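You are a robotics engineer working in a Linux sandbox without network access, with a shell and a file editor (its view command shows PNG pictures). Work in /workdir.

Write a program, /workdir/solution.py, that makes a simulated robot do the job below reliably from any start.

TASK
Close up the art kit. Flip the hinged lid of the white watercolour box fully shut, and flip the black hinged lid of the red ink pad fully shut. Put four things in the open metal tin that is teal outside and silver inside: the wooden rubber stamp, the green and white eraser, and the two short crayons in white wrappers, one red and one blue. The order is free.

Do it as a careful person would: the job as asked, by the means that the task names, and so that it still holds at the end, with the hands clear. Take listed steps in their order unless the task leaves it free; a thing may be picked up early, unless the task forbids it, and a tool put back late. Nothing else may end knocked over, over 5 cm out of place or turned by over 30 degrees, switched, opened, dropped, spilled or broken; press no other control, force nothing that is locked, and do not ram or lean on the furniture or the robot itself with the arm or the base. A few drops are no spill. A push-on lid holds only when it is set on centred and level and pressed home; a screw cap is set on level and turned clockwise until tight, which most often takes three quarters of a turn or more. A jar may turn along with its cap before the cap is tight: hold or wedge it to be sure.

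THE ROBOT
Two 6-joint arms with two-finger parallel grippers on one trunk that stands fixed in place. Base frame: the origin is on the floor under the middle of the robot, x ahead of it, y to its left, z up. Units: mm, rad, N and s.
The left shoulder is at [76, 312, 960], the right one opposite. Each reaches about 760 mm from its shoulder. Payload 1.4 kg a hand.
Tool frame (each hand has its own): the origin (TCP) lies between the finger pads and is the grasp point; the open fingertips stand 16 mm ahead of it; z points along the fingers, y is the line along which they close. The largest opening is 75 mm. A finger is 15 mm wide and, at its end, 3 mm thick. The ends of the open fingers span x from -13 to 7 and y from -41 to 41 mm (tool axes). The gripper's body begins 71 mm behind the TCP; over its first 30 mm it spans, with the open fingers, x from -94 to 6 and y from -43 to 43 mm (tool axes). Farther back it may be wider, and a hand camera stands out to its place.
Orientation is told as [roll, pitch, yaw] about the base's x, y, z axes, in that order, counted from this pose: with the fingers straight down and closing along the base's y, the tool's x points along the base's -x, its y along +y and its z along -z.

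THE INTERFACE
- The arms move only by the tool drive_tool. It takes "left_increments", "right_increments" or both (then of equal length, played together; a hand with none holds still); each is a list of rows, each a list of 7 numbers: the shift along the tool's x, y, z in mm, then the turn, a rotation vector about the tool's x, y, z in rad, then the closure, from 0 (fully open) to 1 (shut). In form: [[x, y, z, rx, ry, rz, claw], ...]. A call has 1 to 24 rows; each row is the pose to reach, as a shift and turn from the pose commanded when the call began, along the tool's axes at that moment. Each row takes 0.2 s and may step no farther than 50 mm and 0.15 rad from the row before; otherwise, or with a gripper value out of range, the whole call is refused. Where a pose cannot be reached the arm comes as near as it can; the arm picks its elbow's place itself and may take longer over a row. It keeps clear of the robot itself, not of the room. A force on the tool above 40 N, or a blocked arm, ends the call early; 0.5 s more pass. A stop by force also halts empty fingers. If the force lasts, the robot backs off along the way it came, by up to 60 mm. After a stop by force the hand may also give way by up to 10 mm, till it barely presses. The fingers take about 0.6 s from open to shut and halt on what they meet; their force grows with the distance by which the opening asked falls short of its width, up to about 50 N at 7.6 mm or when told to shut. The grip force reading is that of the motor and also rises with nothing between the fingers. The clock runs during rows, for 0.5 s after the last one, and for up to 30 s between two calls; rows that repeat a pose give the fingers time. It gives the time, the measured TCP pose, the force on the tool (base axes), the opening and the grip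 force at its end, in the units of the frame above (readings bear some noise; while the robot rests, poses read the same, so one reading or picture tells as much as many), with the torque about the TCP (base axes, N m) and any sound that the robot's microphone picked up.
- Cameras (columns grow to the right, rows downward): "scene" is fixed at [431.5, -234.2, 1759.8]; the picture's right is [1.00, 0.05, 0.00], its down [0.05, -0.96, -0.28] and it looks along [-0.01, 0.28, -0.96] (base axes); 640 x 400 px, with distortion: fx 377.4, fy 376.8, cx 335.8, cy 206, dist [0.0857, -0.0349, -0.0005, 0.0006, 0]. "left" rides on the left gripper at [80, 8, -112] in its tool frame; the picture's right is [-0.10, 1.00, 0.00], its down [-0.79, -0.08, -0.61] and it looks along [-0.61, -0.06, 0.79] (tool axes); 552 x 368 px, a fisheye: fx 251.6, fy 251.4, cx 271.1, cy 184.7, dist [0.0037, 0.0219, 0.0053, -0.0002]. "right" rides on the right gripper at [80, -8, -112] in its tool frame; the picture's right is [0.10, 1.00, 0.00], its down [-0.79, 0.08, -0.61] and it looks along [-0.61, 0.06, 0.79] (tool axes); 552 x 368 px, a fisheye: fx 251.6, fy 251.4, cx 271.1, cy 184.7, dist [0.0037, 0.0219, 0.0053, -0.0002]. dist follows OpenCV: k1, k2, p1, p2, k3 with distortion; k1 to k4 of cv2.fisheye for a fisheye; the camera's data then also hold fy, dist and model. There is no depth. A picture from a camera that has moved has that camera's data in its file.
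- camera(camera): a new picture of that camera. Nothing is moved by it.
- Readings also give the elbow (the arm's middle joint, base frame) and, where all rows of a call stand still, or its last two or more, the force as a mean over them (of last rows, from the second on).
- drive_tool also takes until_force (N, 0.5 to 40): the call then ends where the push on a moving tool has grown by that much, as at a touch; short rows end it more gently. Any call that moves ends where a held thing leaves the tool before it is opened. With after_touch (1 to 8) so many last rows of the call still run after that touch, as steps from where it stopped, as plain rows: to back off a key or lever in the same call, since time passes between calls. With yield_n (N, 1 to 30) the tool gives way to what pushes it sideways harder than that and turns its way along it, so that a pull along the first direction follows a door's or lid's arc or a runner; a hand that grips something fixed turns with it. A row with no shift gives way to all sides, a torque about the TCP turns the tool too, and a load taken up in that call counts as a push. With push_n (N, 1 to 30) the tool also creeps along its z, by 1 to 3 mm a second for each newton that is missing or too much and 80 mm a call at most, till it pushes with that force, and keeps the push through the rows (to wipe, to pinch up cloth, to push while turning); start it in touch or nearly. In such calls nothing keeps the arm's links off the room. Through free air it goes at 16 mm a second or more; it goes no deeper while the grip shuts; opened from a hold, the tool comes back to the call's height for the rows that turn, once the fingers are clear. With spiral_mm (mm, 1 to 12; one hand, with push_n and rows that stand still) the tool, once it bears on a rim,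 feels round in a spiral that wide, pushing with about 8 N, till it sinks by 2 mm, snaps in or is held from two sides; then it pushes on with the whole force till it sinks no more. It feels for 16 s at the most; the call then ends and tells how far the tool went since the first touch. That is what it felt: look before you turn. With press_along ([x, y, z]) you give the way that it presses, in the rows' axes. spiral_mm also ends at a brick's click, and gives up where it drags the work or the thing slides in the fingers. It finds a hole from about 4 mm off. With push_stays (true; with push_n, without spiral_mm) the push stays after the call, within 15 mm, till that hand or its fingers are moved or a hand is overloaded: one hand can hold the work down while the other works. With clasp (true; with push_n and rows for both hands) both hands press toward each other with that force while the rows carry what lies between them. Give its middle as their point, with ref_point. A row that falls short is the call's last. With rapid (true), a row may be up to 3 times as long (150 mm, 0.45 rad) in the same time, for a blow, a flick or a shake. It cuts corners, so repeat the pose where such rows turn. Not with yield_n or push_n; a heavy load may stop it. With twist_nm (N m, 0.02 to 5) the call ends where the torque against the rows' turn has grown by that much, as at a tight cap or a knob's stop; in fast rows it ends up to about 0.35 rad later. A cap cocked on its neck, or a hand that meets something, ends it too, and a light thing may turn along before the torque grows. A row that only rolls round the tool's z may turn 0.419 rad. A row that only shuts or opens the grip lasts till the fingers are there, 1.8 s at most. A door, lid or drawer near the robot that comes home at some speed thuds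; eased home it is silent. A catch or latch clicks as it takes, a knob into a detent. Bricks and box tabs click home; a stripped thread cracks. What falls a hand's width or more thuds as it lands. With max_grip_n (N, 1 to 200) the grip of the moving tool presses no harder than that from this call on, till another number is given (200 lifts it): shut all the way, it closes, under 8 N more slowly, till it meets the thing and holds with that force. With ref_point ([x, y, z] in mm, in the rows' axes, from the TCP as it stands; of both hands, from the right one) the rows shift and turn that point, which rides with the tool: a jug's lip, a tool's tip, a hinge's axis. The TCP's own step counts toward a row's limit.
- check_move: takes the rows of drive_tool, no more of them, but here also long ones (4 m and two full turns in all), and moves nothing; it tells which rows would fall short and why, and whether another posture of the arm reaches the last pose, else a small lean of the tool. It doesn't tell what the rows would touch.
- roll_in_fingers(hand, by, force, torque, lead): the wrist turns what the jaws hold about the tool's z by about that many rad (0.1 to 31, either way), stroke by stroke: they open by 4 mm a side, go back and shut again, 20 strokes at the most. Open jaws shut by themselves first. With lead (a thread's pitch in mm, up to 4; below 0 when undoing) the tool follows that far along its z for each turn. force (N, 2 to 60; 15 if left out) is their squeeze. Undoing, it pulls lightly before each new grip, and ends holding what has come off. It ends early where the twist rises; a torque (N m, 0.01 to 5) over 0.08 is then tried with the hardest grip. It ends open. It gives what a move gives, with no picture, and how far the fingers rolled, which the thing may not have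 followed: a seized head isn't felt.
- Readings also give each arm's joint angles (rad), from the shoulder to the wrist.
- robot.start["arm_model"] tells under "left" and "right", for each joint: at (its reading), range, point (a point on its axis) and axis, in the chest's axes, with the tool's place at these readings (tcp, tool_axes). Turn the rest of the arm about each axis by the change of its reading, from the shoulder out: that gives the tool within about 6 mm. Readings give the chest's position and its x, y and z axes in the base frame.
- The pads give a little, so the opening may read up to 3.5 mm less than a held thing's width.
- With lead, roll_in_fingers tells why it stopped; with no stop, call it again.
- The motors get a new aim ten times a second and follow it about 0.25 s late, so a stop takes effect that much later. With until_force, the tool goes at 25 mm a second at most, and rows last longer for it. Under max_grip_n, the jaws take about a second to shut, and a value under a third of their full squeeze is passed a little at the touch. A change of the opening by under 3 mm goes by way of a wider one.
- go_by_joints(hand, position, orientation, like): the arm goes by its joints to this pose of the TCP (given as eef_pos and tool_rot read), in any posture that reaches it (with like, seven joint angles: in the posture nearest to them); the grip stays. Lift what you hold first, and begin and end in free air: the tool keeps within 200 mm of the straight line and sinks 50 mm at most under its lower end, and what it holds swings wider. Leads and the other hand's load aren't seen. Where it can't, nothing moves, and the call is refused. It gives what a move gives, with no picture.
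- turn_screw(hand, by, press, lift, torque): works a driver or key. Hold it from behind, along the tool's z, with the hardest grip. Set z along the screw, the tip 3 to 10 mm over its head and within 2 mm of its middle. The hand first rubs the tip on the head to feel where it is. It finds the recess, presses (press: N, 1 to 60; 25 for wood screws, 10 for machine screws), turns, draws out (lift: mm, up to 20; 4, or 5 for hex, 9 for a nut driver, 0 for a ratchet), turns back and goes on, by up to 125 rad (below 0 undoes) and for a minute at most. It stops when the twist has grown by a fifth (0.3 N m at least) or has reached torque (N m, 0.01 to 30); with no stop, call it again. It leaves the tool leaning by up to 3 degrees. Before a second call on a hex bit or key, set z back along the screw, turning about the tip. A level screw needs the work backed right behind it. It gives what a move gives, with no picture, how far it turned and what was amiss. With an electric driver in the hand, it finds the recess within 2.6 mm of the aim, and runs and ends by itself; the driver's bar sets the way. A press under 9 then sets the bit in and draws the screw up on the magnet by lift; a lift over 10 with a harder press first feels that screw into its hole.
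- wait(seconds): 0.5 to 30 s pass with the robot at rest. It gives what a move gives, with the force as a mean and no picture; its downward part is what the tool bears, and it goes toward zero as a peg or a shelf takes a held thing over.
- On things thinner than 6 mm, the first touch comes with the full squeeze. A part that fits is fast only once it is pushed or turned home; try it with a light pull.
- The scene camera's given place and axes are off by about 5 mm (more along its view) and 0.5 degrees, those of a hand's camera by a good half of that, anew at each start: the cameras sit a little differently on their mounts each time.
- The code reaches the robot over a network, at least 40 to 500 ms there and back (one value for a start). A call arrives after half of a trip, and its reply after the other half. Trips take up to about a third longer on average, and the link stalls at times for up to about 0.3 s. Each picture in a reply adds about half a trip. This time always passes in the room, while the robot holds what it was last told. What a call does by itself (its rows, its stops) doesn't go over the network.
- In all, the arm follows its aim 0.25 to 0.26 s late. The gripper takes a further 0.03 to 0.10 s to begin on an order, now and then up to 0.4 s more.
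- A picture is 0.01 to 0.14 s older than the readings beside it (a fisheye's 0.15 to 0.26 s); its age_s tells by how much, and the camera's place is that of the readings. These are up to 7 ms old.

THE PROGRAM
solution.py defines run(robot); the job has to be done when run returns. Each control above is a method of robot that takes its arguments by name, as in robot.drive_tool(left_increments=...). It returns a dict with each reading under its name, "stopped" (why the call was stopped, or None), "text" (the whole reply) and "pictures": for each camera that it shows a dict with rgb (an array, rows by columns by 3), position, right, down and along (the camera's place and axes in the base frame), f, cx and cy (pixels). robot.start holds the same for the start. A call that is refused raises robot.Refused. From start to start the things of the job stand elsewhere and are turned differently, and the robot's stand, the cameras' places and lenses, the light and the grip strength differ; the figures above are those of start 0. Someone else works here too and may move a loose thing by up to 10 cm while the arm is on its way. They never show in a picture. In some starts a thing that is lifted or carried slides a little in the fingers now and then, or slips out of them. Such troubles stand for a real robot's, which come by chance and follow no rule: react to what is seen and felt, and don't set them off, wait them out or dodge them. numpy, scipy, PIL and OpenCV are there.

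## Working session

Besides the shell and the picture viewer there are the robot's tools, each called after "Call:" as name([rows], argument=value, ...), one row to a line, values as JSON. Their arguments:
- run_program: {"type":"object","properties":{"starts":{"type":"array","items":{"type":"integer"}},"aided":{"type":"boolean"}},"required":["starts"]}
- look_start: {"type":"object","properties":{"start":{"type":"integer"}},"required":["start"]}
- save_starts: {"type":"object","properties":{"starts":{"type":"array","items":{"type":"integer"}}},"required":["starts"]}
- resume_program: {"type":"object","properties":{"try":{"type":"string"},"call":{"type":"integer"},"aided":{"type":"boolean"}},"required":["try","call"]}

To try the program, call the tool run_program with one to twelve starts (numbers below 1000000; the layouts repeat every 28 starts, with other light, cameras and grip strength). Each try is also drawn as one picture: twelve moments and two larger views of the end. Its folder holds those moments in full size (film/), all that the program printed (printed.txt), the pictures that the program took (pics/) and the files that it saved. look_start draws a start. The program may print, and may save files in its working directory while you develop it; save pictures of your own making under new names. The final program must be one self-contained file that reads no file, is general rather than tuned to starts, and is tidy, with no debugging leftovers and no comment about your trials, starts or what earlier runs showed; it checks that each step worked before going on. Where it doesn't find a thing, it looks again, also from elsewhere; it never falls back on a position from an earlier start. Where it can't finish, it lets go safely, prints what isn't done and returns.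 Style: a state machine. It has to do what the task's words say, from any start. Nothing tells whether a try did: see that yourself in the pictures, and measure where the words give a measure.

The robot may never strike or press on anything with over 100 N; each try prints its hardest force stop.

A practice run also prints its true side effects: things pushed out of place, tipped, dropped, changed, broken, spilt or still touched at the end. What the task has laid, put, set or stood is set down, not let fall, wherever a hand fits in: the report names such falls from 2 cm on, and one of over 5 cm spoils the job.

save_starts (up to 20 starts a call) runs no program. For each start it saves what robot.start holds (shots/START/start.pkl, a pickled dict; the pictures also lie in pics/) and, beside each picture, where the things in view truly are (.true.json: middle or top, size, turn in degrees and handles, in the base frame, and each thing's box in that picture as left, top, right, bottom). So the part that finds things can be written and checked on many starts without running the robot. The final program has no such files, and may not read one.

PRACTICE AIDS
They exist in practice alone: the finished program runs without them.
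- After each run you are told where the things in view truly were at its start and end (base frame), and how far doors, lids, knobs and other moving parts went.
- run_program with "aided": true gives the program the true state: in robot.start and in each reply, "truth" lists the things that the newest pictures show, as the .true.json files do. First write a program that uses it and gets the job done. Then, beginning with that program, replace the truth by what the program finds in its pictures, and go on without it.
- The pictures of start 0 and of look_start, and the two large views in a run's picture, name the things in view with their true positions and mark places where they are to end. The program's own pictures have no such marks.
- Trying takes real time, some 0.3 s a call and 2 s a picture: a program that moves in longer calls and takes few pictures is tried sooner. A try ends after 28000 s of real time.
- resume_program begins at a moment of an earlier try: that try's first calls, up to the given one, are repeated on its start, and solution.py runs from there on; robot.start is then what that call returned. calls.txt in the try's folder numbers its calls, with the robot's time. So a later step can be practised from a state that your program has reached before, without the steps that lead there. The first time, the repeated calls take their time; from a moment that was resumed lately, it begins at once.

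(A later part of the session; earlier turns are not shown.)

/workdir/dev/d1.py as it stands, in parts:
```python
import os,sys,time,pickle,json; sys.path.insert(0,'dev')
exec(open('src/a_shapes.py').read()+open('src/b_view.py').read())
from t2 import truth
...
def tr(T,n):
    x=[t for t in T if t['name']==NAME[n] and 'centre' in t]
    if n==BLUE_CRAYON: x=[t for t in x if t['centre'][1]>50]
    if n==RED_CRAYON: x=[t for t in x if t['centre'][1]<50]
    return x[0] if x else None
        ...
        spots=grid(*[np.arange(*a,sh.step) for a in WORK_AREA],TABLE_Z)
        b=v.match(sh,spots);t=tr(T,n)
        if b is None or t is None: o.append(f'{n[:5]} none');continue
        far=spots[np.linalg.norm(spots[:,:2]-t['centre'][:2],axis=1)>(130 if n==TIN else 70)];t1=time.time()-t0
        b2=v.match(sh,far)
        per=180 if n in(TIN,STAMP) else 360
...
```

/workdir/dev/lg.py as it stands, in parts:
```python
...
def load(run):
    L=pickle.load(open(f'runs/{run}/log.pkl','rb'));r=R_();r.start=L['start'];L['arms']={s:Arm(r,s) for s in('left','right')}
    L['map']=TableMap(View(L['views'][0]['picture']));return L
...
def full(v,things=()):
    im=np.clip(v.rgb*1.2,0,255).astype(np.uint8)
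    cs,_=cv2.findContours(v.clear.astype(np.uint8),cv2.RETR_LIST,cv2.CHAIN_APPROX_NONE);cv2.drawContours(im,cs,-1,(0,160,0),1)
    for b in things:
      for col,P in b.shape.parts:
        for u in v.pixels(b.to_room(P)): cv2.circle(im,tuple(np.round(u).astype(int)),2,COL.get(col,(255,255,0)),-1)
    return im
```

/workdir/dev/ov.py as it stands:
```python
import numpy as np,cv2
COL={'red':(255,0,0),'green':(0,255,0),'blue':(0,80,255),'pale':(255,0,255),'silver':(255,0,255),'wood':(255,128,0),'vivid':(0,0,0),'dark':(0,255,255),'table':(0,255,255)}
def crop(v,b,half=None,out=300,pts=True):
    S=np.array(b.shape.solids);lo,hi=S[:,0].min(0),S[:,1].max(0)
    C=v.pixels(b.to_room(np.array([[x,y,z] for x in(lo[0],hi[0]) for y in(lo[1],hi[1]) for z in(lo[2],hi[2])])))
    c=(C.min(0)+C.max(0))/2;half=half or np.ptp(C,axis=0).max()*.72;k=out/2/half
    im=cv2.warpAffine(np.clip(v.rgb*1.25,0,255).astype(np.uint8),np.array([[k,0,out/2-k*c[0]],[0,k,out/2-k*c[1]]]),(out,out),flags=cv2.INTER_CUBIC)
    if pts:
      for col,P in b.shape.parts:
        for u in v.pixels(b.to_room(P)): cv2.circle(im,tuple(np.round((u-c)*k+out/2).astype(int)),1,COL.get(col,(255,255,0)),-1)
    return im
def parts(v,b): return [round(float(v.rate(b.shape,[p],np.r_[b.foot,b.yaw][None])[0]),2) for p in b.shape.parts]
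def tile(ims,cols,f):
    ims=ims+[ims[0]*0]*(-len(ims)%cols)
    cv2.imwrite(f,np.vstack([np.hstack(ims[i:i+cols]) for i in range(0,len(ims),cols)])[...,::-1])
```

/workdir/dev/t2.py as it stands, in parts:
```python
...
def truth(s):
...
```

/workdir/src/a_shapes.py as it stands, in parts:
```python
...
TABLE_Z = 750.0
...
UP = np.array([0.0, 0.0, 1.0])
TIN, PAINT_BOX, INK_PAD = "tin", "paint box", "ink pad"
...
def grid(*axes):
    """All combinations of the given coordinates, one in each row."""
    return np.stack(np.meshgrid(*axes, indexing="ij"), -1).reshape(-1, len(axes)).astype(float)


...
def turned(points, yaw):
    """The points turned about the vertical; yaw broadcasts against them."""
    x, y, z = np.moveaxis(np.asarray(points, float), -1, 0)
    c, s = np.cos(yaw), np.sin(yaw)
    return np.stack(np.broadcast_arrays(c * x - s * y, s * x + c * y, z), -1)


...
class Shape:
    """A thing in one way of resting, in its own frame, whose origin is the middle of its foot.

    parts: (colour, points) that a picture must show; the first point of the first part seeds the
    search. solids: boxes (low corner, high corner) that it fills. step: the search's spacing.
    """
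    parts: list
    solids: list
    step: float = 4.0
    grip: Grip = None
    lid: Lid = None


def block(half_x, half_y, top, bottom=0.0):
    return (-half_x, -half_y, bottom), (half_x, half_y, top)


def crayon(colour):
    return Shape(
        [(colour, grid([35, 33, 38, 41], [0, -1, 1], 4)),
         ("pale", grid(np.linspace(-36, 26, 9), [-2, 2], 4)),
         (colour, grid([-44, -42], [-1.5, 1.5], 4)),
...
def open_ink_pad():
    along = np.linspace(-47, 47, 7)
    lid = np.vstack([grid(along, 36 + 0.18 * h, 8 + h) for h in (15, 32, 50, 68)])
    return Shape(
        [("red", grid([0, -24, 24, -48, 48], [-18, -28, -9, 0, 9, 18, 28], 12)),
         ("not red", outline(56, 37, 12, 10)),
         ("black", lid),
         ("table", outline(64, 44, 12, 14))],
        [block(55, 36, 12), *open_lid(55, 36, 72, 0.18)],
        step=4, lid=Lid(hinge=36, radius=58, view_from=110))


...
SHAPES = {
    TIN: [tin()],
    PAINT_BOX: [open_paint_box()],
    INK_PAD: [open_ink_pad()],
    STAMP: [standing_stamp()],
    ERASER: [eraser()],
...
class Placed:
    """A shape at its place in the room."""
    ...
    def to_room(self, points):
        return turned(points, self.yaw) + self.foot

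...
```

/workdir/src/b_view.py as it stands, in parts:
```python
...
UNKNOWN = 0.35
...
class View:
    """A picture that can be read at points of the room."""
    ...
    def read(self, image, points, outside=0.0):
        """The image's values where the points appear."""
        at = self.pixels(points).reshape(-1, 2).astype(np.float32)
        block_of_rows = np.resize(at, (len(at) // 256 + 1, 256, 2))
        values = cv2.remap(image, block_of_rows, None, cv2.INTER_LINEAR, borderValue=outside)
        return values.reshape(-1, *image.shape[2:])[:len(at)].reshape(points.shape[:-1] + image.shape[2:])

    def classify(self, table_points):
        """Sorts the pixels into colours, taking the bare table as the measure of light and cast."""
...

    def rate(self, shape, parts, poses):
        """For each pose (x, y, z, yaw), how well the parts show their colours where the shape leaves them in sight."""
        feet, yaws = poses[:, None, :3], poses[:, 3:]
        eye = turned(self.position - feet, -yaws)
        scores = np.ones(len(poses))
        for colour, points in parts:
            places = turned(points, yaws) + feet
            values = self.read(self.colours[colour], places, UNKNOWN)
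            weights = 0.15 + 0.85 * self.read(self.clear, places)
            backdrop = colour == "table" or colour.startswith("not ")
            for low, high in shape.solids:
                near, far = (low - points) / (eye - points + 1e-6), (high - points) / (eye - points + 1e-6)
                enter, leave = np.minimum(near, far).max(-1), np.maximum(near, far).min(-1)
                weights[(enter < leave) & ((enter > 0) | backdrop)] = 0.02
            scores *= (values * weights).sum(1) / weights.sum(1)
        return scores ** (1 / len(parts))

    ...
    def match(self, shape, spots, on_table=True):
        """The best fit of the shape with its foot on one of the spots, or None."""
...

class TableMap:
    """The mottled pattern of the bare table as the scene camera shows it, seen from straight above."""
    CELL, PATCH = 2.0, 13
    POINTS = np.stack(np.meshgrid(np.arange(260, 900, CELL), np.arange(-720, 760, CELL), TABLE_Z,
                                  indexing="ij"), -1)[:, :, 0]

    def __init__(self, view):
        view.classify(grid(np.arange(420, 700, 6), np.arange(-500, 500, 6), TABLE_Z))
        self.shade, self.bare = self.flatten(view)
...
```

```bash
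cat /tmp/a.txt /tmp/b.txt; uptime
```

```text
0 tin 0.97/0.70   4,  5,  -0 3s | paint 0.89/0.41   3,  3,   0 2s | ink p 0.98/0.71   4,  3,   1 2s | stamp 0.95/0.68   3,  6,   1 4s | erase 0.98/0.55   3,  6,  -0 2s | blue  0.91/0.65   2,  8,  -0 11s | red c 0.99/0.76   2,  3,   1 14s
1 tin 0.96/0.74   2, -4,  -0 3s | paint 0.94/0.43   1, -6,   0 2s | ink p 0.82/0.71  -0, -3,   0 2s | stamp 0.95/0.75   2, -6,   2 4s | erase 0.98/0.62  -0, -4,  -0 2s | blue  1.00/0.61   0, -5,  -0 11s | red c 1.00/0.75  -1, -5,  -1 13s
2 tin 1.00/0.69 -12,  3,  -0 2s | paint 0.94/0.45 -10,  3,  -0 1s | ink p 0.86/0.68 -15, -0,-180 1s | stamp 0.99/0.76 -11,  4,  -0 3s | erase 0.96/0.67 -15,  2,  -1 1s | blue  1.00/0.56  -9,  5,  -1 5s | red c 0.96/0.59 -15,  5,  -1 8s
3 tin 0.99/0.69   4, -4,  -0 2s | paint 0.93/0.42   1, -3,   0 1s | ink p 0.79/0.79 111,298,  90 1s | stamp 0.98/0.83   2, -4,  -1 2s | erase 0.99/0.62   2, -5,   3 1s | blue  1.00/0.51   3, -3,   0 7s | red c 0.88/0.62   4, -8,   0 7s
4 tin 0.84/0.84 268,489, -89 1s | paint 0.92/0.41 -11,-10,   0 1s | ink p 0.97/0.66  -9,-10,   0 1s | stamp 0.95/0.75  -9, -8,  -0 1s | erase 1.00/0.55 -10, -9,   0 1s | blue  0.88/0.51  -7, -8,   1 3s | red c 0.70/0.70 196,-148, 176 3s
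5 tin 1.00/0.71   5,  3,   1 1s | paint 0.83/0.41   4,  2,   0 0s | ink p 0.82/0.81  10, -3, 178 1s | stamp 0.97/0.77   6,  2,   2 2s | erase 0.92/0.55   6,  3,  -0 1s | blue  0.96/0.51   5,  4,   0 3s | red c 0.69/0.51   6,  1,   4 4s
6 tin 1.00/0.85  -3,-12,  -0 2s | paint 0.94/0.45  -4,-12,   0 1s | ink p 0.79/0.73   0,-26, 177 1s | stamp 0.93/0.70  -1,-13,   0 1s | erase 0.96/0.66  -2,-16,   2 1s | blue  0.99/0.52  -0,-12,  -0 4s | red c 0.62/0.62 333,-81,-161 5s
7 tin 0.92/0.69  -7, 10,   1 1s | paint 0.92/0.00  -7, 12,  -0 0s | ink p 0.87/0.69  -9,  8,  -2 1s | stamp 0.98/0.80  -8, 12,   3 1s | erase 0.64/0.54  -8,  9,   2 0s | blue  0.99/0.00  -8, 12,  -0 2s | red c 0.98/0.66 -10, 11,  -0 3s
8 tin 1.00/0.71  -4, -4,  -0 2s | paint 0.89/0.41  -4, -4,   0 1s | ink p 0.83/0.73  -1,-20, 177 1s | stamp 0.91/0.75  -4, -4,   2 3s | erase 0.99/0.56  -3, -7,   3 1s | blue  0.98/0.51  -6, -5,   0 7s | red c 0.90/0.51  -6, -6,   0 6s
9 tin 1.00/0.70   4, -8,   0 1s | paint 0.91/0.42   4, -8,   0 1s | ink p 0.86/0.75   8,-16,-178 1s | stamp 0.93/0.84   4, -8,   2 2s | erase 0.99/0.60   6,-11,  -2 1s | blue  0.96/0.51   3,-10,  -1 4s | red c 0.92/0.51   7,-16,   1 5s
10 tin 1.00/0.81  12,  2,  -0 1s | paint 0.95/0.41  11,  2,   1 1s | ink p 0.82/0.78  17,  6,  -9 1s | stamp 1.00/0.70  13,  2,  -1 2s | erase 1.00/0.56  14,  3,  -0 1s | blue  1.00/0.51  11,  3,  -0 5s | red c 0.98/0.64  17,  2,   0 5s
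11 tin 1.00/0.73  -3,  3,   0 2s | paint 0.95/0.41  -2, -1,  -0 2s | ink p 0.84/0.71  -5,  1, 179 2s | stamp 0.99/0.73  -1,  1,   1 3s | erase 0.95/0.55  -4,  5,   0 2s | blue  0.99/0.51  -0,  2,  -0 11s | red c 0.99/0.69  -2,  6,  -1 10s
12 tin 0.99/0.70 -10, -6,   0 1s | paint 0.92/0.41 -11, -7,   1 1s | ink p 0.88/0.72  -7, -4,-179 1s | stamp 0.98/0.71 -10, -5,  -2 1s | erase 0.93/0.62  -7, -4,   3 1s | blue  0.96/0.50 -11, -4,   0 2s | red c 0.98/0.68  -6, -7,   0 3s
13 tin 0.96/0.73  -5,  1,   0 1s | paint 0.90/0.41  -6,  3,   0 1s | ink p 0.87/0.69  -4, -2, 180 1s | stamp 0.98/0.82  -5,  2,   0 2s | erase 0.99/0.68  -4,  0,   2 1s | blue  1.00/0.53  -9,  2,  -0 4s | red c 0.99/0.68  -3,  0,   1 5s
14 tin 0.99/0.68  -0, 11,  -0 2s | paint 0.88/0.44   1, 11,   0 1s | ink p 0.80/0.73  -0,  6, 173 1s | stamp 0.95/0.75   2, 10,   1 2s | erase 0.97/0.62  -1, 13,   4 1s | blue  0.93/0.51   3, 12,  -0 7s | red c 0.77/0.66  -4, 14,  -1 6s
15 tin 1.00/0.71   7, 14,  -0 2s | paint 0.91/0.41   8, 12,   0 1s | ink p 0.80/0.74   8,  9, 177 1s | stamp 0.96/0.78   8, 13,  -2 3s | erase 0.98/0.59   8, 18,   5 1s | blue  0.99/0.51   9, 10,  -0 5s | red c 0.94/0.51   9, 12,  -1 6s
16 tin 1.00/0.69 -10,  9,   0 2s | paint 0.93/0.41 -11,  7,   0 2s | ink p 0.79/0.79  97,312,  91 2s | stamp 0.97/0.74  -9,  6,   1 3s | erase 0.90/0.55 -11, 11,   2 2s | blue  0.99/0.60 -11,  3,  -0 9s | red c 0.64/0.64 321,-158,-172 12s
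17 tin 0.98/0.69 -14, -1,   0 2s | paint 0.91/0.41 -14, -2,   0 1s | ink p 0.93/0.72 -13, -6,   0 1s | stamp 0.96/0.70 -15,  1,  -3 3s | erase 0.96/0.57 -15, -3,   0 1s | blue  0.79/0.51 -18,  3,   0 7s | red c 0.89/0.66 -16,  1,  -1 7s
18 tin 1.00/0.76  -1, -1,  -0 2s | paint 0.95/0.41  -2, -1,   0 1s | ink p 0.73/0.72  15,  0, -13 1s | stamp 0.98/0.75  -0, -1,   6 2s | erase 0.94/0.62  -1, -0,  -0 1s | blue  1.00/0.51   0, -3,  -0 5s | red c 0.98/0.64  -1, -1,  -0 5s
19 tin 1.00/0.82   4,  6,   0 2s | paint 0.91/0.43   3,  5,   0 1s | ink p 0.85/0.81   4,  3, 178 1s | stamp 0.95/0.80   2,  6,  -1 2s | erase 0.94/0.61   3,  7,  -2 1s | blue  0.98/0.50   2,  4,  -1 7s | red c 0.97/0.64   4,  8,   0 6s
20 tin 0.97/0.73  -3, -6,   0 1s | paint 0.91/0.00  -3, -6,  -0 0s | ink p 0.86/0.70  -3, -7, 176 1s | stamp 0.96/0.82  -3, -6,  -2 2s | erase 0.97/0.50  -4, -6,   1 0s | blue  0.99/0.00  -1, -6,  -1 1s | red c 0.99/0.55  -3, -6,  -1 2s
21 tin 1.00/0.66  11,  3,   0 2s | paint 0.91/0.43  11,  2,   0 1s | ink p 0.79/0.76  10,-14, 180 1s | stamp 0.99/0.81  12,  2,   1 2s | erase 0.98/0.60   9,  1,  -4 1s | blue  0.99/0.51  12, -1,  -1 7s | red c 0.90/0.69   8, -1,  -1 8s
22 tin 1.00/0.70   2, -1,   1 2s | paint 0.95/0.41   1, -2,   0 1s | ink p 0.84/0.73   3, -4,-178 1s | stamp 0.99/0.74   2, -1,  -0 2s | erase 0.92/0.61   1, -2,   0 1s | blue  0.97/0.51   4, -2,  -0 6s | red c 0.73/0.73 294,  8,   6 7s
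23 tin 0.99/0.73  -3, -4,  -1 2s | paint 0.95/0.41  -1, -2,  -0 1s | ink p 0.78/0.77  -4,-20, 177 2s | stamp 0.99/0.83  -2, -2,  -1 3s | erase 0.98/0.53  -7, -7,  -2 1s | blue  0.99/0.51   2, -1,  -0 5s | red c 0.97/0.71  -7, -6,  -1 6s
24 tin 0.96/0.71 -15, -6,  -0 2s | paint 0.89/0.44 -16, -6,   0 1s | ink p 0.86/0.70 -13,-10,-179 2s | stamp 0.95/0.77 -15, -6,   5 3s | erase 0.99/0.68 -13, -6,   1 2s | blue  0.95/0.52 -16, -5,  -1 9s | red c 0.95/0.73 -14, -7,  -0 8s
25 tin 1.00/0.70  13,  1,  -0 2s | paint 0.94/0.41  13,  4,   0 1s | ink p 0.80/0.74  12,-14,-178 2s | stamp 0.99/0.70  11,  4,  -1 2s | erase 0.99/0.55  12, -0,   4 1s | blue  0.99/0.51  10,  6,  -0 7s | red c 0.92/0.66  12, -3,  -0 9s
26 tin 0.99/0.73   4, -7,   0 3s | paint 0.90/0.44   1, -6,   1 2s | ink p 0.83/0.72   7,-12, 179 2s | stamp 0.98/0.75   2, -8,  -0 3s | erase 0.99/0.61   6,-11,   3 2s | blue  0.97/0.61   2, -9,  -0 11s | red c 0.98/0.71   7, -9,   0 11s
27 tin 1.00/0.66  -2, -3,  -0 1s | paint 0.91/0.41  -2, -3,   0 1s | ink p 0.84/0.75  -1,-11,-179 1s | stamp 0.99/0.80  -2, -2,  -0 2s | erase 0.98/0.62  -3, -6,   3 1s | blue  0.93/0.50   2, -3,  -1 3s | red c 0.92/0.67  -2, -7,  -0 3s
 15:17:41 up  2:52,  0 users,  load average: 2.07, 2.72, 1.60
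```

```bash
cd /workdir && export OMP_NUM_THREADS=1 OPENBLAS_NUM_THREADS=1 && cat > dev/d4.py <<'E'
from d1 import *
from ov import *
ims=[]
for s in (0,1,2,3,5,6,8,10,14,16,18,23):
    d=pickle.load(open(f'shots/{s}/start.pkl','rb'));v=View(d['pictures']['scene'])
    v.classify(grid(np.arange(420,700,6),np.arange(-500,500,6),TABLE_Z));T=truth(s);t=tr(T,INK_PAD);tt=tr(T,TIN)
    tn=v.match(SHAPES[TIN][0],np.r_[tt['centre'][:2],750]+grid(np.arange(-20,21,5),np.arange(-20,21,5),0))
    b=Placed(SHAPES[INK_PAD][0],np.r_[np.array(t['centre'][:2])+tn.foot[:2]-tt['centre'][:2],750],0.)
    ims+=[crop(v,b,pts=False,out=270),crop(v,b,out=270)];print(s,parts(v,b),v.position)
    P=b.to_room(grid(0,np.arange(20,70,4),50));print(np.round(v.read(v.grey,P)*10))
tile(ims,6,'dev/m1.png')
E
python3 dev/d4.py
```

```text
0 [1.0, 0.99, 0.85, 1.0] [ 431.5 -234.2 1759.8]
[12. 11. 10.  9.  6.  6.  5.  7. 20. 15. 13. 20. 25.]
1 [0.97, 0.95, 0.48, 1.0] [ 693.6  111.4 1787.1]
[18. 17. 17. 17. 15. 18.  7.  7.  7.  5.  4.  4.  4.]
2 [0.97, 0.9, 0.5, 1.0] [ 605.    46.3 1814.3]
[17. 16. 16. 15. 14. 14. 18.  7.  7.  4.  3.  4.  4.]
3 [0.98, 0.67, 0.35, 1.0] [ 469.8  397.3 1757. ]
[20. 19. 15. 15. 12.  6.  6.  7.  6.  6.  5.  4.  4.]
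5 [0.99, 0.74, 0.15, 1.0] [ 427.3  253.7 1831.1]
[19. 19. 19. 18. 16. 16. 11.  6.  5.  6.  6.  7.  6.]
6 [0.99, 0.33, 0.42, 0.98] [ 189.4  405.1 1772.4]
[21. 21. 18. 15. 14.  6.  4.  4.  5.  5.  4.  4.  4.]
8 [0.99, 0.38, 0.42, 1.0] [ 402.9  241.3 1818. ]
[18. 18. 17. 15. 15. 15.  7.  5.  6.  6.  5.  5.  5.]
10 [0.72, 0.86, 0.31, 0.97] [ 223.9  261.2 1762.8]
[18. 18. 17. 16. 13. 22.  8.  6.  6.  6.  5.  6.  5.]
14 [0.97, 0.99, 0.15, 1.0] [ 364.2  364.2 1791.7]
[20. 19. 19. 18. 15. 18.  9.  5.  5.  5.  5.  4.  4.]
16 [0.6, 1.0, 0.23, 0.82] [ 360.1  336.5 1799.3]
[20. 20. 19. 19. 15. 17. 11.  6.  7.  6.  6.  5.  5.]
18 [0.61, 0.93, 0.28, 0.95] [ 221.5  355.8 1766.1]
[19. 19. 19. 15. 15. 14.  6.  5.  5.  5.  5.  4.  4.]
23 [0.98, 0.46, 0.48, 1.0] [ 422.7  394.6 1758. ]
[22. 21. 16. 17. 16.  5.  6.  6.  5.  5.  5.  4.  4.]
```

View /workdir/dev/m1.png

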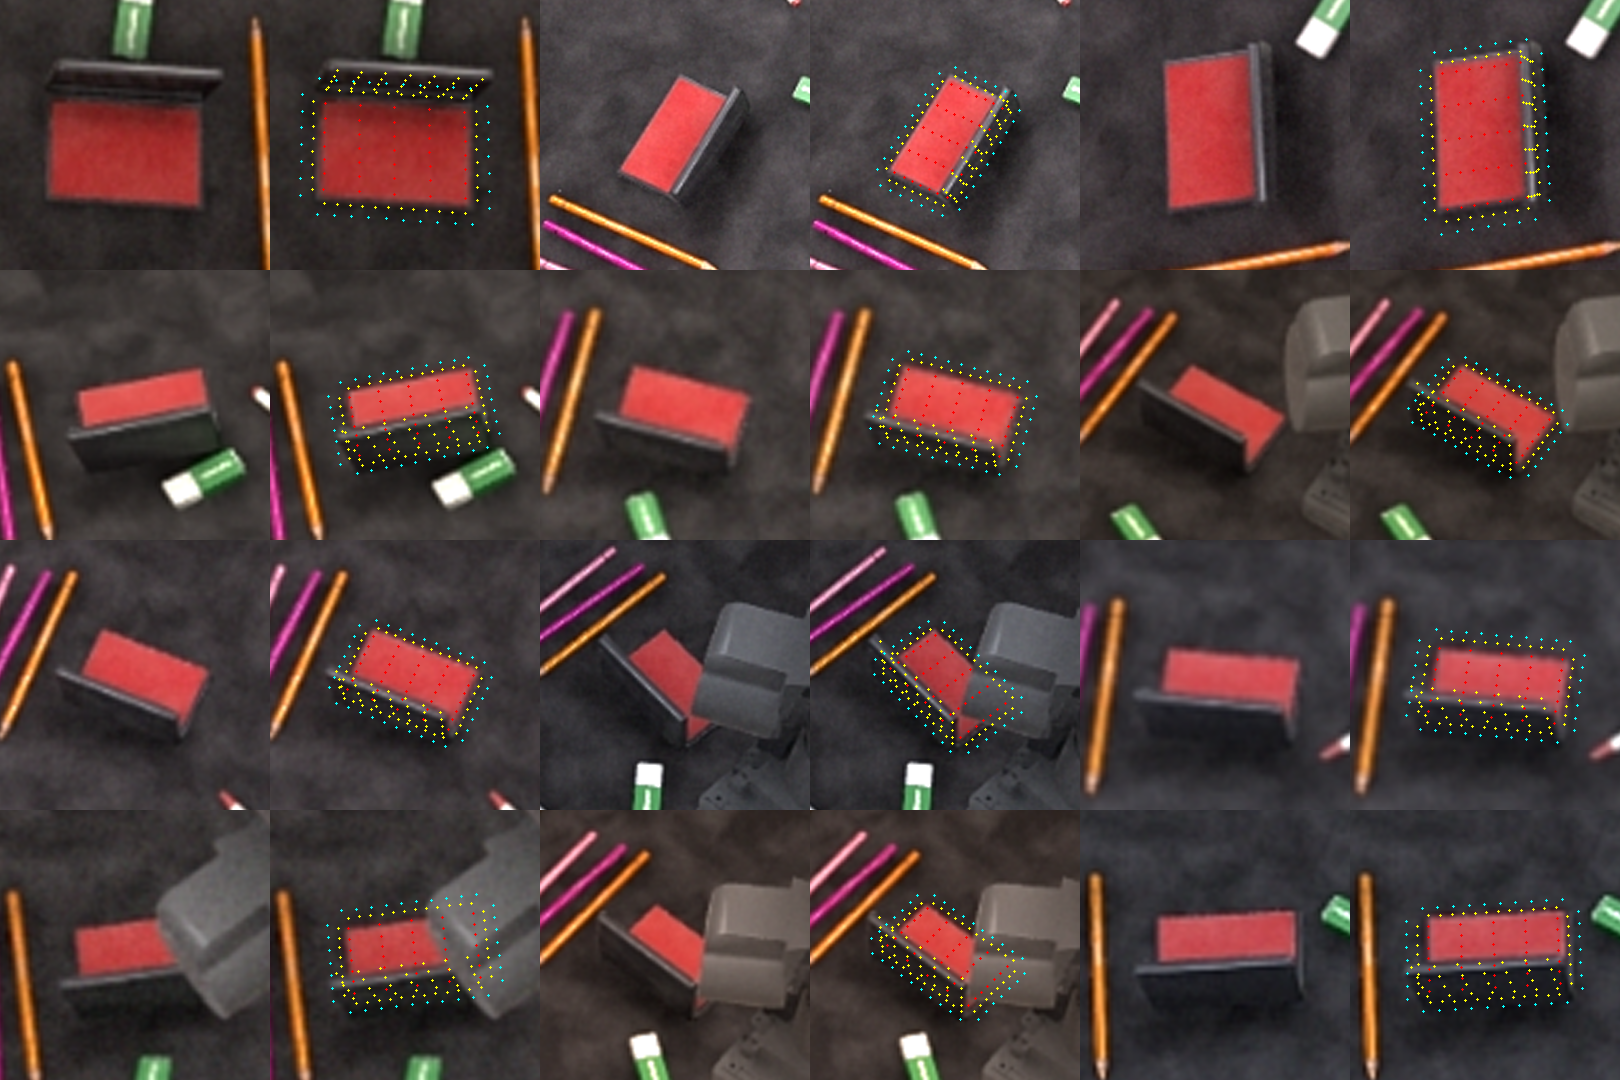

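```bash
cd /workdir && export OMP_NUM_THREADS=1 OPENBLAS_NUM_THREADS=1 && python3 - <<'E'
def sub(f,a,b):
    s=open(f).read(); assert s.count(a)==1,(f,a,s.count(a)); open(f,'w').write(s.replace(a,b))
def between(f,a,b,new):
    s=open(f).read(); i=s.index(a); j=s.index(b,i) if b else len(s); open(f,'w').write(s[:i]+new+s[j:])
f='src/b_view.py'
between(f,'    def rate(self','class TableMap','''    def rate(self, shape, poses):
        """For each pose (x, y, z, yaw), how well the shape's parts show their colours."""
        feet, yaws = poses[:, None, :3], poses[:, 3:]
        eye = turned(self.position - feet, -yaws)
        parts, scores = shape.parts_at(poses[0, 2]), np.ones(len(poses))
        low, high = np.array(shape.solids, float).transpose(1, 0, 2)[:, :, None, None]
        for colour, points in parts:
            places = turned(points, yaws) + feet
            values = self.read(self.colours[colour], places, UNKNOWN)
            weights = 0.15 + 0.85 * self.read(self.clear, places)
            near, far = (low - points) / (eye - points + 1e-6), (high - points) / (eye - points + 1e-6)
            enter, leave = np.minimum(near, far).max(-1), np.maximum(near, far).min(-1)
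            if colour == "table" or colour.startswith("not "):
                weights[(enter < leave).any(0)] = 0.02
            else:
                embedded = ((low < points) & (points < high)).all(-1).any(0)
                weights[((0 < enter) & (enter < leave)).any(0) & ~embedded] = 0.02
            scores *= (values * weights).sum(1) / weights.sum(1)
        return scores ** (1 / len(parts))

    def candidates(self, shape, spots):
        """The likeliest poses with the shape's seed over one of the spots, judged by a few points."""
        colour, seed = shape.parts[0][0], shape.parts[0][1][0]
        spots = spots[self.read(self.colours[colour], spots + seed[2] * UP) > UNKNOWN - 0.02]
        if not len(spots):
            return np.zeros((0, 4))
        found = []
        for yaw in np.arange(0, 2 * np.pi, 1.6 * shape.step / shape.size):
            feet, scores = spots - turned(seed * [1, 1, 0], yaw), np.ones(len(spots))
            for colour, points in shape.parts_at(spots[0, 2]):
                few = turned(points[np.linspace(0, len(points) - 1, min(len(points), 9)).astype(int)], yaw)
                shares = self.read(self.colours[colour], feet[:, None] + few, UNKNOWN).mean(1)
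                feet, scores = feet[shares > 0.2], (scores * shares)[shares > 0.2]
            best = np.argsort(-scores)[:20]
            found.append(np.c_[feet[best], np.full(len(best), yaw)])
        return np.vstack(found)

    def refine(self, shape, pose):
        """The best fit of the shape close to the pose."""
        for step in shape.step * np.array([0.8, 0.4, 0.3]):
            offsets = np.arange(-2, 3) * step
            near = pose + grid(offsets, offsets, 0, offsets / shape.size)
            scores = self.rate(shape, near)
            pose = np.average(near, axis=0, weights=np.exp((scores - scores.max()) * 100))
        return Placed(shape, pose[:3], pose[3], scores.max())

    def search(self, shape, spots):
        """Up to three distinct fits of the shape on the spots."""
        poses, fits = self.candidates(shape, spots), []
        scores = self.rate(shape, poses) if len(poses) else np.zeros(0)
        while len(fits) < 3 and scores.max(initial=0) > max([0.4] + [fit.score - 0.15 for fit in fits]):
            pose = poses[scores.argmax()]
            fits.append(self.refine(shape, pose))
            others = ((np.linalg.norm(poses[:, :2] - pose[:2], axis=1) > shape.size / 2)
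                      | (np.cos(poses[:, 3] - pose[3]) < 0.8))
            poses, scores = poses[others], scores[others]
        return fits


''')
f='src/a_shapes.py'
sub(f,'''    lid: Lid = None

''','''    lid: Lid = None

    @property
    def size(self):
        return np.abs(np.array(self.solids)[..., :2]).max()

    def parts_at(self, height):
        """The parts that count when the foot is at this height."""
        return [part for part in self.parts if part[0] != "table" or height < TABLE_Z + 1]

''')
sub(f,"grid(along, 36 + 0.18 * h, 8 + h) for h in (15, 32, 50, 68)","grid(along, 41 + 0.18 * h, 8 + h) for h in (12, 26, 40, 52)")
f='dev/d1.py'
s=open(f).read()
s=s.replace("b=v.match(sh,spots)","b=best(v.search(sh,spots))").replace("b2=v.match(sh,far)","b2=best(v.search(sh,far))").replace("def tr(","def best(f): return max(f,key=lambda x:x.score,default=None)\ndef tr(")
s=s.replace("else 70)","else 110)")
open(f,'w').write(s)
sub('dev/ov.py',"v.rate(b.shape,[p],np.r_[b.foot,b.yaw][None])","v.rate(type(b.shape)([p],b.shape.solids),np.r_[b.foot,b.yaw][None])")
E
time (python3 dev/d1.py $(seq 0 13) > /tmp/a.txt & python3 dev/d1.py $(seq 14 27) > /tmp/b.txt; wait; cat /tmp/a.txt /tmp/b.txt)
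```

```text
0 tin 0.97/0.70   4,  5,  -0 1s | paint 0.89/0.00   3,  3,   0 0s | ink p 0.98/0.71   4,  2,   0 0s | stamp 0.96/0.69   3,  6,   0 1s | erase 0.97/0.55   3,  6,   0 0s | blue  0.91/0.64   2,  8,  -0 0s | red c 0.99/0.76   2,  3,   1 1s
1 tin 0.96/0.74   2, -4,  -0 1s | paint 0.94/0.00   1, -6,   0 0s | ink p 0.96/0.71   0, -5,  -0 0s | stamp 0.95/0.79   2, -6,   3 1s | erase 0.98/0.54  -0, -4,  -0 0s | blue  1.00/0.60   0, -5,  -0 0s | red c 1.00/0.75  -1, -5,  -1 1s
2 tin 1.00/0.70 -12,  3,  -0 1s | paint 0.94/0.00 -10,  3,  -0 0s | ink p 0.90/0.69 -15,  2,   0 0s | stamp 0.99/0.73 -11,  4,  -0 1s | erase 0.96/0.54 -15,  2,  -1 0s | blue  1.00/0.00  -9,  5,  -1 0s | red c 0.96/0.59 -15,  5,  -1 1s
3 tin 0.99/0.69   4, -4,  -0 1s | paint 0.93/0.00   1, -3,   0 0s | ink p 0.96/0.78   3, -8,   0 0s | stamp 0.98/0.83   2, -4,  -1 1s | erase 0.99/0.51   2, -5,   3 0s | blue  1.00/0.00   3, -3,   0 0s | red c 0.88/0.62   4, -8,   0 1s
4 tin 0.84/0.84 268,489, -89 1s | paint 0.92/0.00 -11,-10,   0 0s | ink p 0.97/0.69  -9,-11,  -1 0s | stamp 0.96/0.78  -9, -8,  -1 1s | erase 1.00/0.54 -10, -9,   0 0s | blue  0.88/0.00  -7, -8,   1 0s | red c 0.70/0.70 196,-148, 176 1s
5 tin 1.00/0.71   5,  3,   1 1s | paint 0.83/0.00   4,  2,   0 0s | ink p 0.95/0.70   9,  1,   0 0s | stamp 0.97/0.78   6,  2,   2 2s | erase 0.92/0.46   6,  3,  -0 0s | blue  0.96/0.00   5,  4,   0 0s | red c 0.69/0.00   6,  1,   4 0s
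6 tin 1.00/0.85  -3,-12,  -0 1s | paint 0.94/0.00  -4,-12,   0 0s | ink p 0.96/0.74  -0,-18,  -0 0s | stamp 0.94/0.72  -1,-12,   0 0s | erase 0.96/0.49  -2,-16,   2 0s | blue  0.99/0.00  -0,-12,  -0 0s | red c 0.62/0.62 333,-81,-161 1s
7 tin 0.92/0.69  -7, 10,   1 1s | paint 0.92/0.00  -7, 12,  -0 0s | ink p 0.86/0.70  -9, 11,-179 0s | stamp 0.98/0.77  -8, 12,   3 1s | erase 0.64/0.54  -8, 10,  -1 0s | blue  0.99/0.00  -8, 12,  -0 0s | red c 0.99/0.66 -10, 11,  -0 1s
8 tin 1.00/0.71  -4, -4,  -0 1s | paint 0.89/0.00  -4, -4,   0 0s | ink p 0.95/0.71  -1,-10,   1 0s | stamp 0.91/0.77  -4, -4,   2 1s | erase 0.99/0.47  -3, -7,   3 0s | blue  0.98/0.00  -6, -5,   0 0s | red c 0.90/0.00  -6, -6,   0 0s
9 tin 1.00/0.71   4, -8,   0 1s | paint 0.91/0.00   4, -8,   0 0s | ink p 0.96/0.72   8,-12,   0 0s | stamp 0.93/0.85   4, -8,   2 1s | erase 0.99/0.51   6,-11,  -2 0s | blue  0.96/0.00   3,-10,  -1 0s | red c 0.92/0.00   7,-16,   1 1s
10 tin 1.00/0.81  12,  2,  -0 1s | paint 0.95/0.00  11,  2,   1 0s | ink p 0.90/0.78  17,  4,  -5 0s | stamp 1.00/0.73  13,  2,  -1 1s | erase 0.99/0.48  14,  3,  -0 0s | blue  1.00/0.00  11,  3,  -0 0s | red c 0.98/0.68  17,  2,   0 1s
11 tin 1.00/0.73  -3,  3,   0 1s | paint 0.95/0.00  -2, -1,  -0 0s | ink p 0.95/0.71  -6,  6,  -0 0s | stamp 0.99/0.72  -1,  1,   1 1s | erase 0.95/0.53  -4,  5,   0 0s | blue  0.99/0.00  -0,  2,  -0 0s | red c 0.99/0.70  -2,  6,  -1 1s
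12 tin 0.99/0.70 -10, -6,   0 1s | paint 0.92/0.00 -11, -7,   1 0s | ink p 0.88/0.73  -7, -4,-179 0s | stamp 0.99/0.74 -10, -5,  -2 1s | erase 0.93/0.52  -7, -4,   3 0s | blue  0.96/0.00 -11, -4,   0 0s | red c 0.98/0.68  -6, -7,   0 1s
13 tin 0.96/0.74  -5,  1,   0 1s | paint 0.90/0.00  -6,  3,   0 0s | ink p 0.93/0.68  -4,  2,   0 0s | stamp 0.98/0.77  -6,  3,   1 1s | erase 1.00/0.51  -4,  0,   2 0s | blue  1.00/0.00  -8,  2,  -0 0s | red c 0.99/0.69  -3,  0,   1 1s
14 tin 0.99/0.68  -0, 11,  -0 1s | paint 0.88/0.00   1, 11,   0 0s | ink p 0.98/0.75  -1, 13,   1 0s | stamp 0.95/0.76   2, 10,   1 1s | erase 0.97/0.47  -1, 13,   4 0s | blue  0.93/0.00   3, 12,  -0 0s | red c 0.77/0.66  -4, 14,  -1 1s
15 tin 1.00/0.71   7, 14,  -0 1s | paint 0.91/0.00   8, 12,   0 0s | ink p 0.98/0.73   8, 16,  -0 0s | stamp 0.97/0.78   8, 12,  -1 1s | erase 0.98/0.47   8, 18,   5 0s | blue  0.99/0.52   9, 10,  -0 0s | red c 0.94/0.53   9, 12,  -1 0s
16 tin 1.00/0.69 -10,  9,   0 1s | paint 0.93/0.00 -11,  7,   0 0s | ink p 0.81/0.79  -8, 12,   1 0s | stamp 0.98/0.75  -9,  6,   2 1s | erase 0.90/0.53 -11, 11,   2 0s | blue  0.99/0.00 -11,  3,  -0 0s | red c 0.64/0.64 321,-155,   8 1s
17 tin 0.98/0.69 -14, -1,   0 1s | paint 0.90/0.00 -14, -2,   0 0s | ink p 0.94/0.72 -13, -6,   1 0s | stamp 0.96/0.70 -15,  0,  -5 1s | erase 0.96/0.57 -15, -3,   0 0s | blue  0.79/0.00 -18,  3,   0 0s | red c 0.89/0.66 -16,  1,  -0 1s
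18 tin 1.00/0.76  -1, -1,  -0 1s | paint 0.95/0.00  -2, -1,   0 0s | ink p 0.87/0.78   2, -0,  -2 0s | stamp 0.96/0.76  -0, -2,   1 1s | erase 0.94/0.47  -1, -0,  -0 0s | blue  1.00/0.47   0, -3,  -0 0s | red c 0.98/0.64  -1, -1,  -0 1s
19 tin 1.00/0.82   4,  6,   0 1s | paint 0.91/0.00   3,  5,   0 0s | ink p 0.91/0.80   4,  6,   0 0s | stamp 0.96/0.80   2,  6,  -2 1s | erase 0.94/0.50   3,  7,  -2 0s | blue  0.98/0.00   2,  4,  -1 0s | red c 0.97/0.64   4,  8,   0 1s
20 tin 0.97/0.73  -3, -6,   0 1s | paint 0.91/0.00  -3, -6,  -0 0s | ink p 0.96/0.68  -4, -6,   0 0s | stamp 0.97/0.75  -3, -5,  -3 1s | erase 0.97/0.50  -4, -6,   1 0s | blue  0.99/0.00  -1, -6,  -1 0s | red c 0.99/0.57  -3, -6,  -1 0s
21 tin 1.00/0.66  11,  3,   0 1s | paint 0.91/0.00  11,  2,   0 0s | ink p 0.99/0.75  10,  0,  -0 0s | stamp 0.99/0.79  12,  2,   0 1s | erase 0.98/0.49   9,  1,  -4 0s | blue  0.99/0.00  12, -1,  -1 0s | red c 0.90/0.69   8, -1,  -1 1s
22 tin 1.00/0.70   2, -1,   1 1s | paint 0.95/0.00   1, -2,   0 0s | ink p 0.92/0.73   3, -2,   1 0s | stamp 0.99/0.74   2, -1,  -1 1s | erase 0.92/0.54   1, -2,   0 0s | blue  0.97/0.44   4, -2,  -0 0s | red c 0.73/0.73 294,  8,   6 1s
23 tin 0.99/0.73  -3, -4,  -1 1s | paint 0.95/0.00  -1, -2,  -0 0s | ink p 0.98/0.79  -4,-10,  -1 0s | stamp 0.99/0.78  -2, -2,  -2 1s | erase 0.98/0.53  -7, -7,  -2 0s | blue  0.99/0.00   2, -0,  -0 0s | red c 0.97/0.71  -7, -6,  -1 1s
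24 tin 0.96/0.67 -15, -6,  -0 1s | paint 0.89/0.00 -16, -6,   0 0s | ink p 0.89/0.69 -13, -6,   0 0s | stamp 0.95/0.76 -15, -6,   6 1s | erase 0.99/0.52 -13, -6,   1 0s | blue  0.95/0.00 -16, -5,  -1 0s | red c 0.95/0.72 -14, -7,  -0 1s
25 tin 1.00/0.69  13,  1,  -0 1s | paint 0.94/0.00  13,  5,   0 0s | ink p 0.99/0.72  12, -3,  -0 0s | stamp 0.99/0.70  11,  4,  -1 1s | erase 0.99/0.53  11, -0,   5 0s | blue  0.99/0.00  10,  6,  -0 0s | red c 0.92/0.66  12, -3,  -0 1s
26 tin 0.99/0.73   4, -7,   0 1s | paint 0.90/0.00   1, -6,   1 0s | ink p 0.95/0.72   7, -9,   1 0s | stamp 0.98/0.73   2, -8,  -0 1s | erase 0.99/0.52   6,-11,   3 0s | blue  0.97/0.61   2, -9,  -0 0s | red c 0.98/0.71   7, -9,   0 1s
27 tin 1.00/0.68  -2, -3,  -0 1s | paint 0.90/0.00  -2, -3,   0 0s | ink p 0.95/0.79  -1, -7,  -0 0s | stamp 0.99/0.81  -2, -2,  -0 1s | erase 0.98/0.49  -3, -6,   3 0s | blue  0.93/0.00   2, -3,  -1 0s | red c 0.92/0.67  -2, -7,  -0 1s
real	1m27.672s
user	2m51.892s
sys	0m0.601s
```

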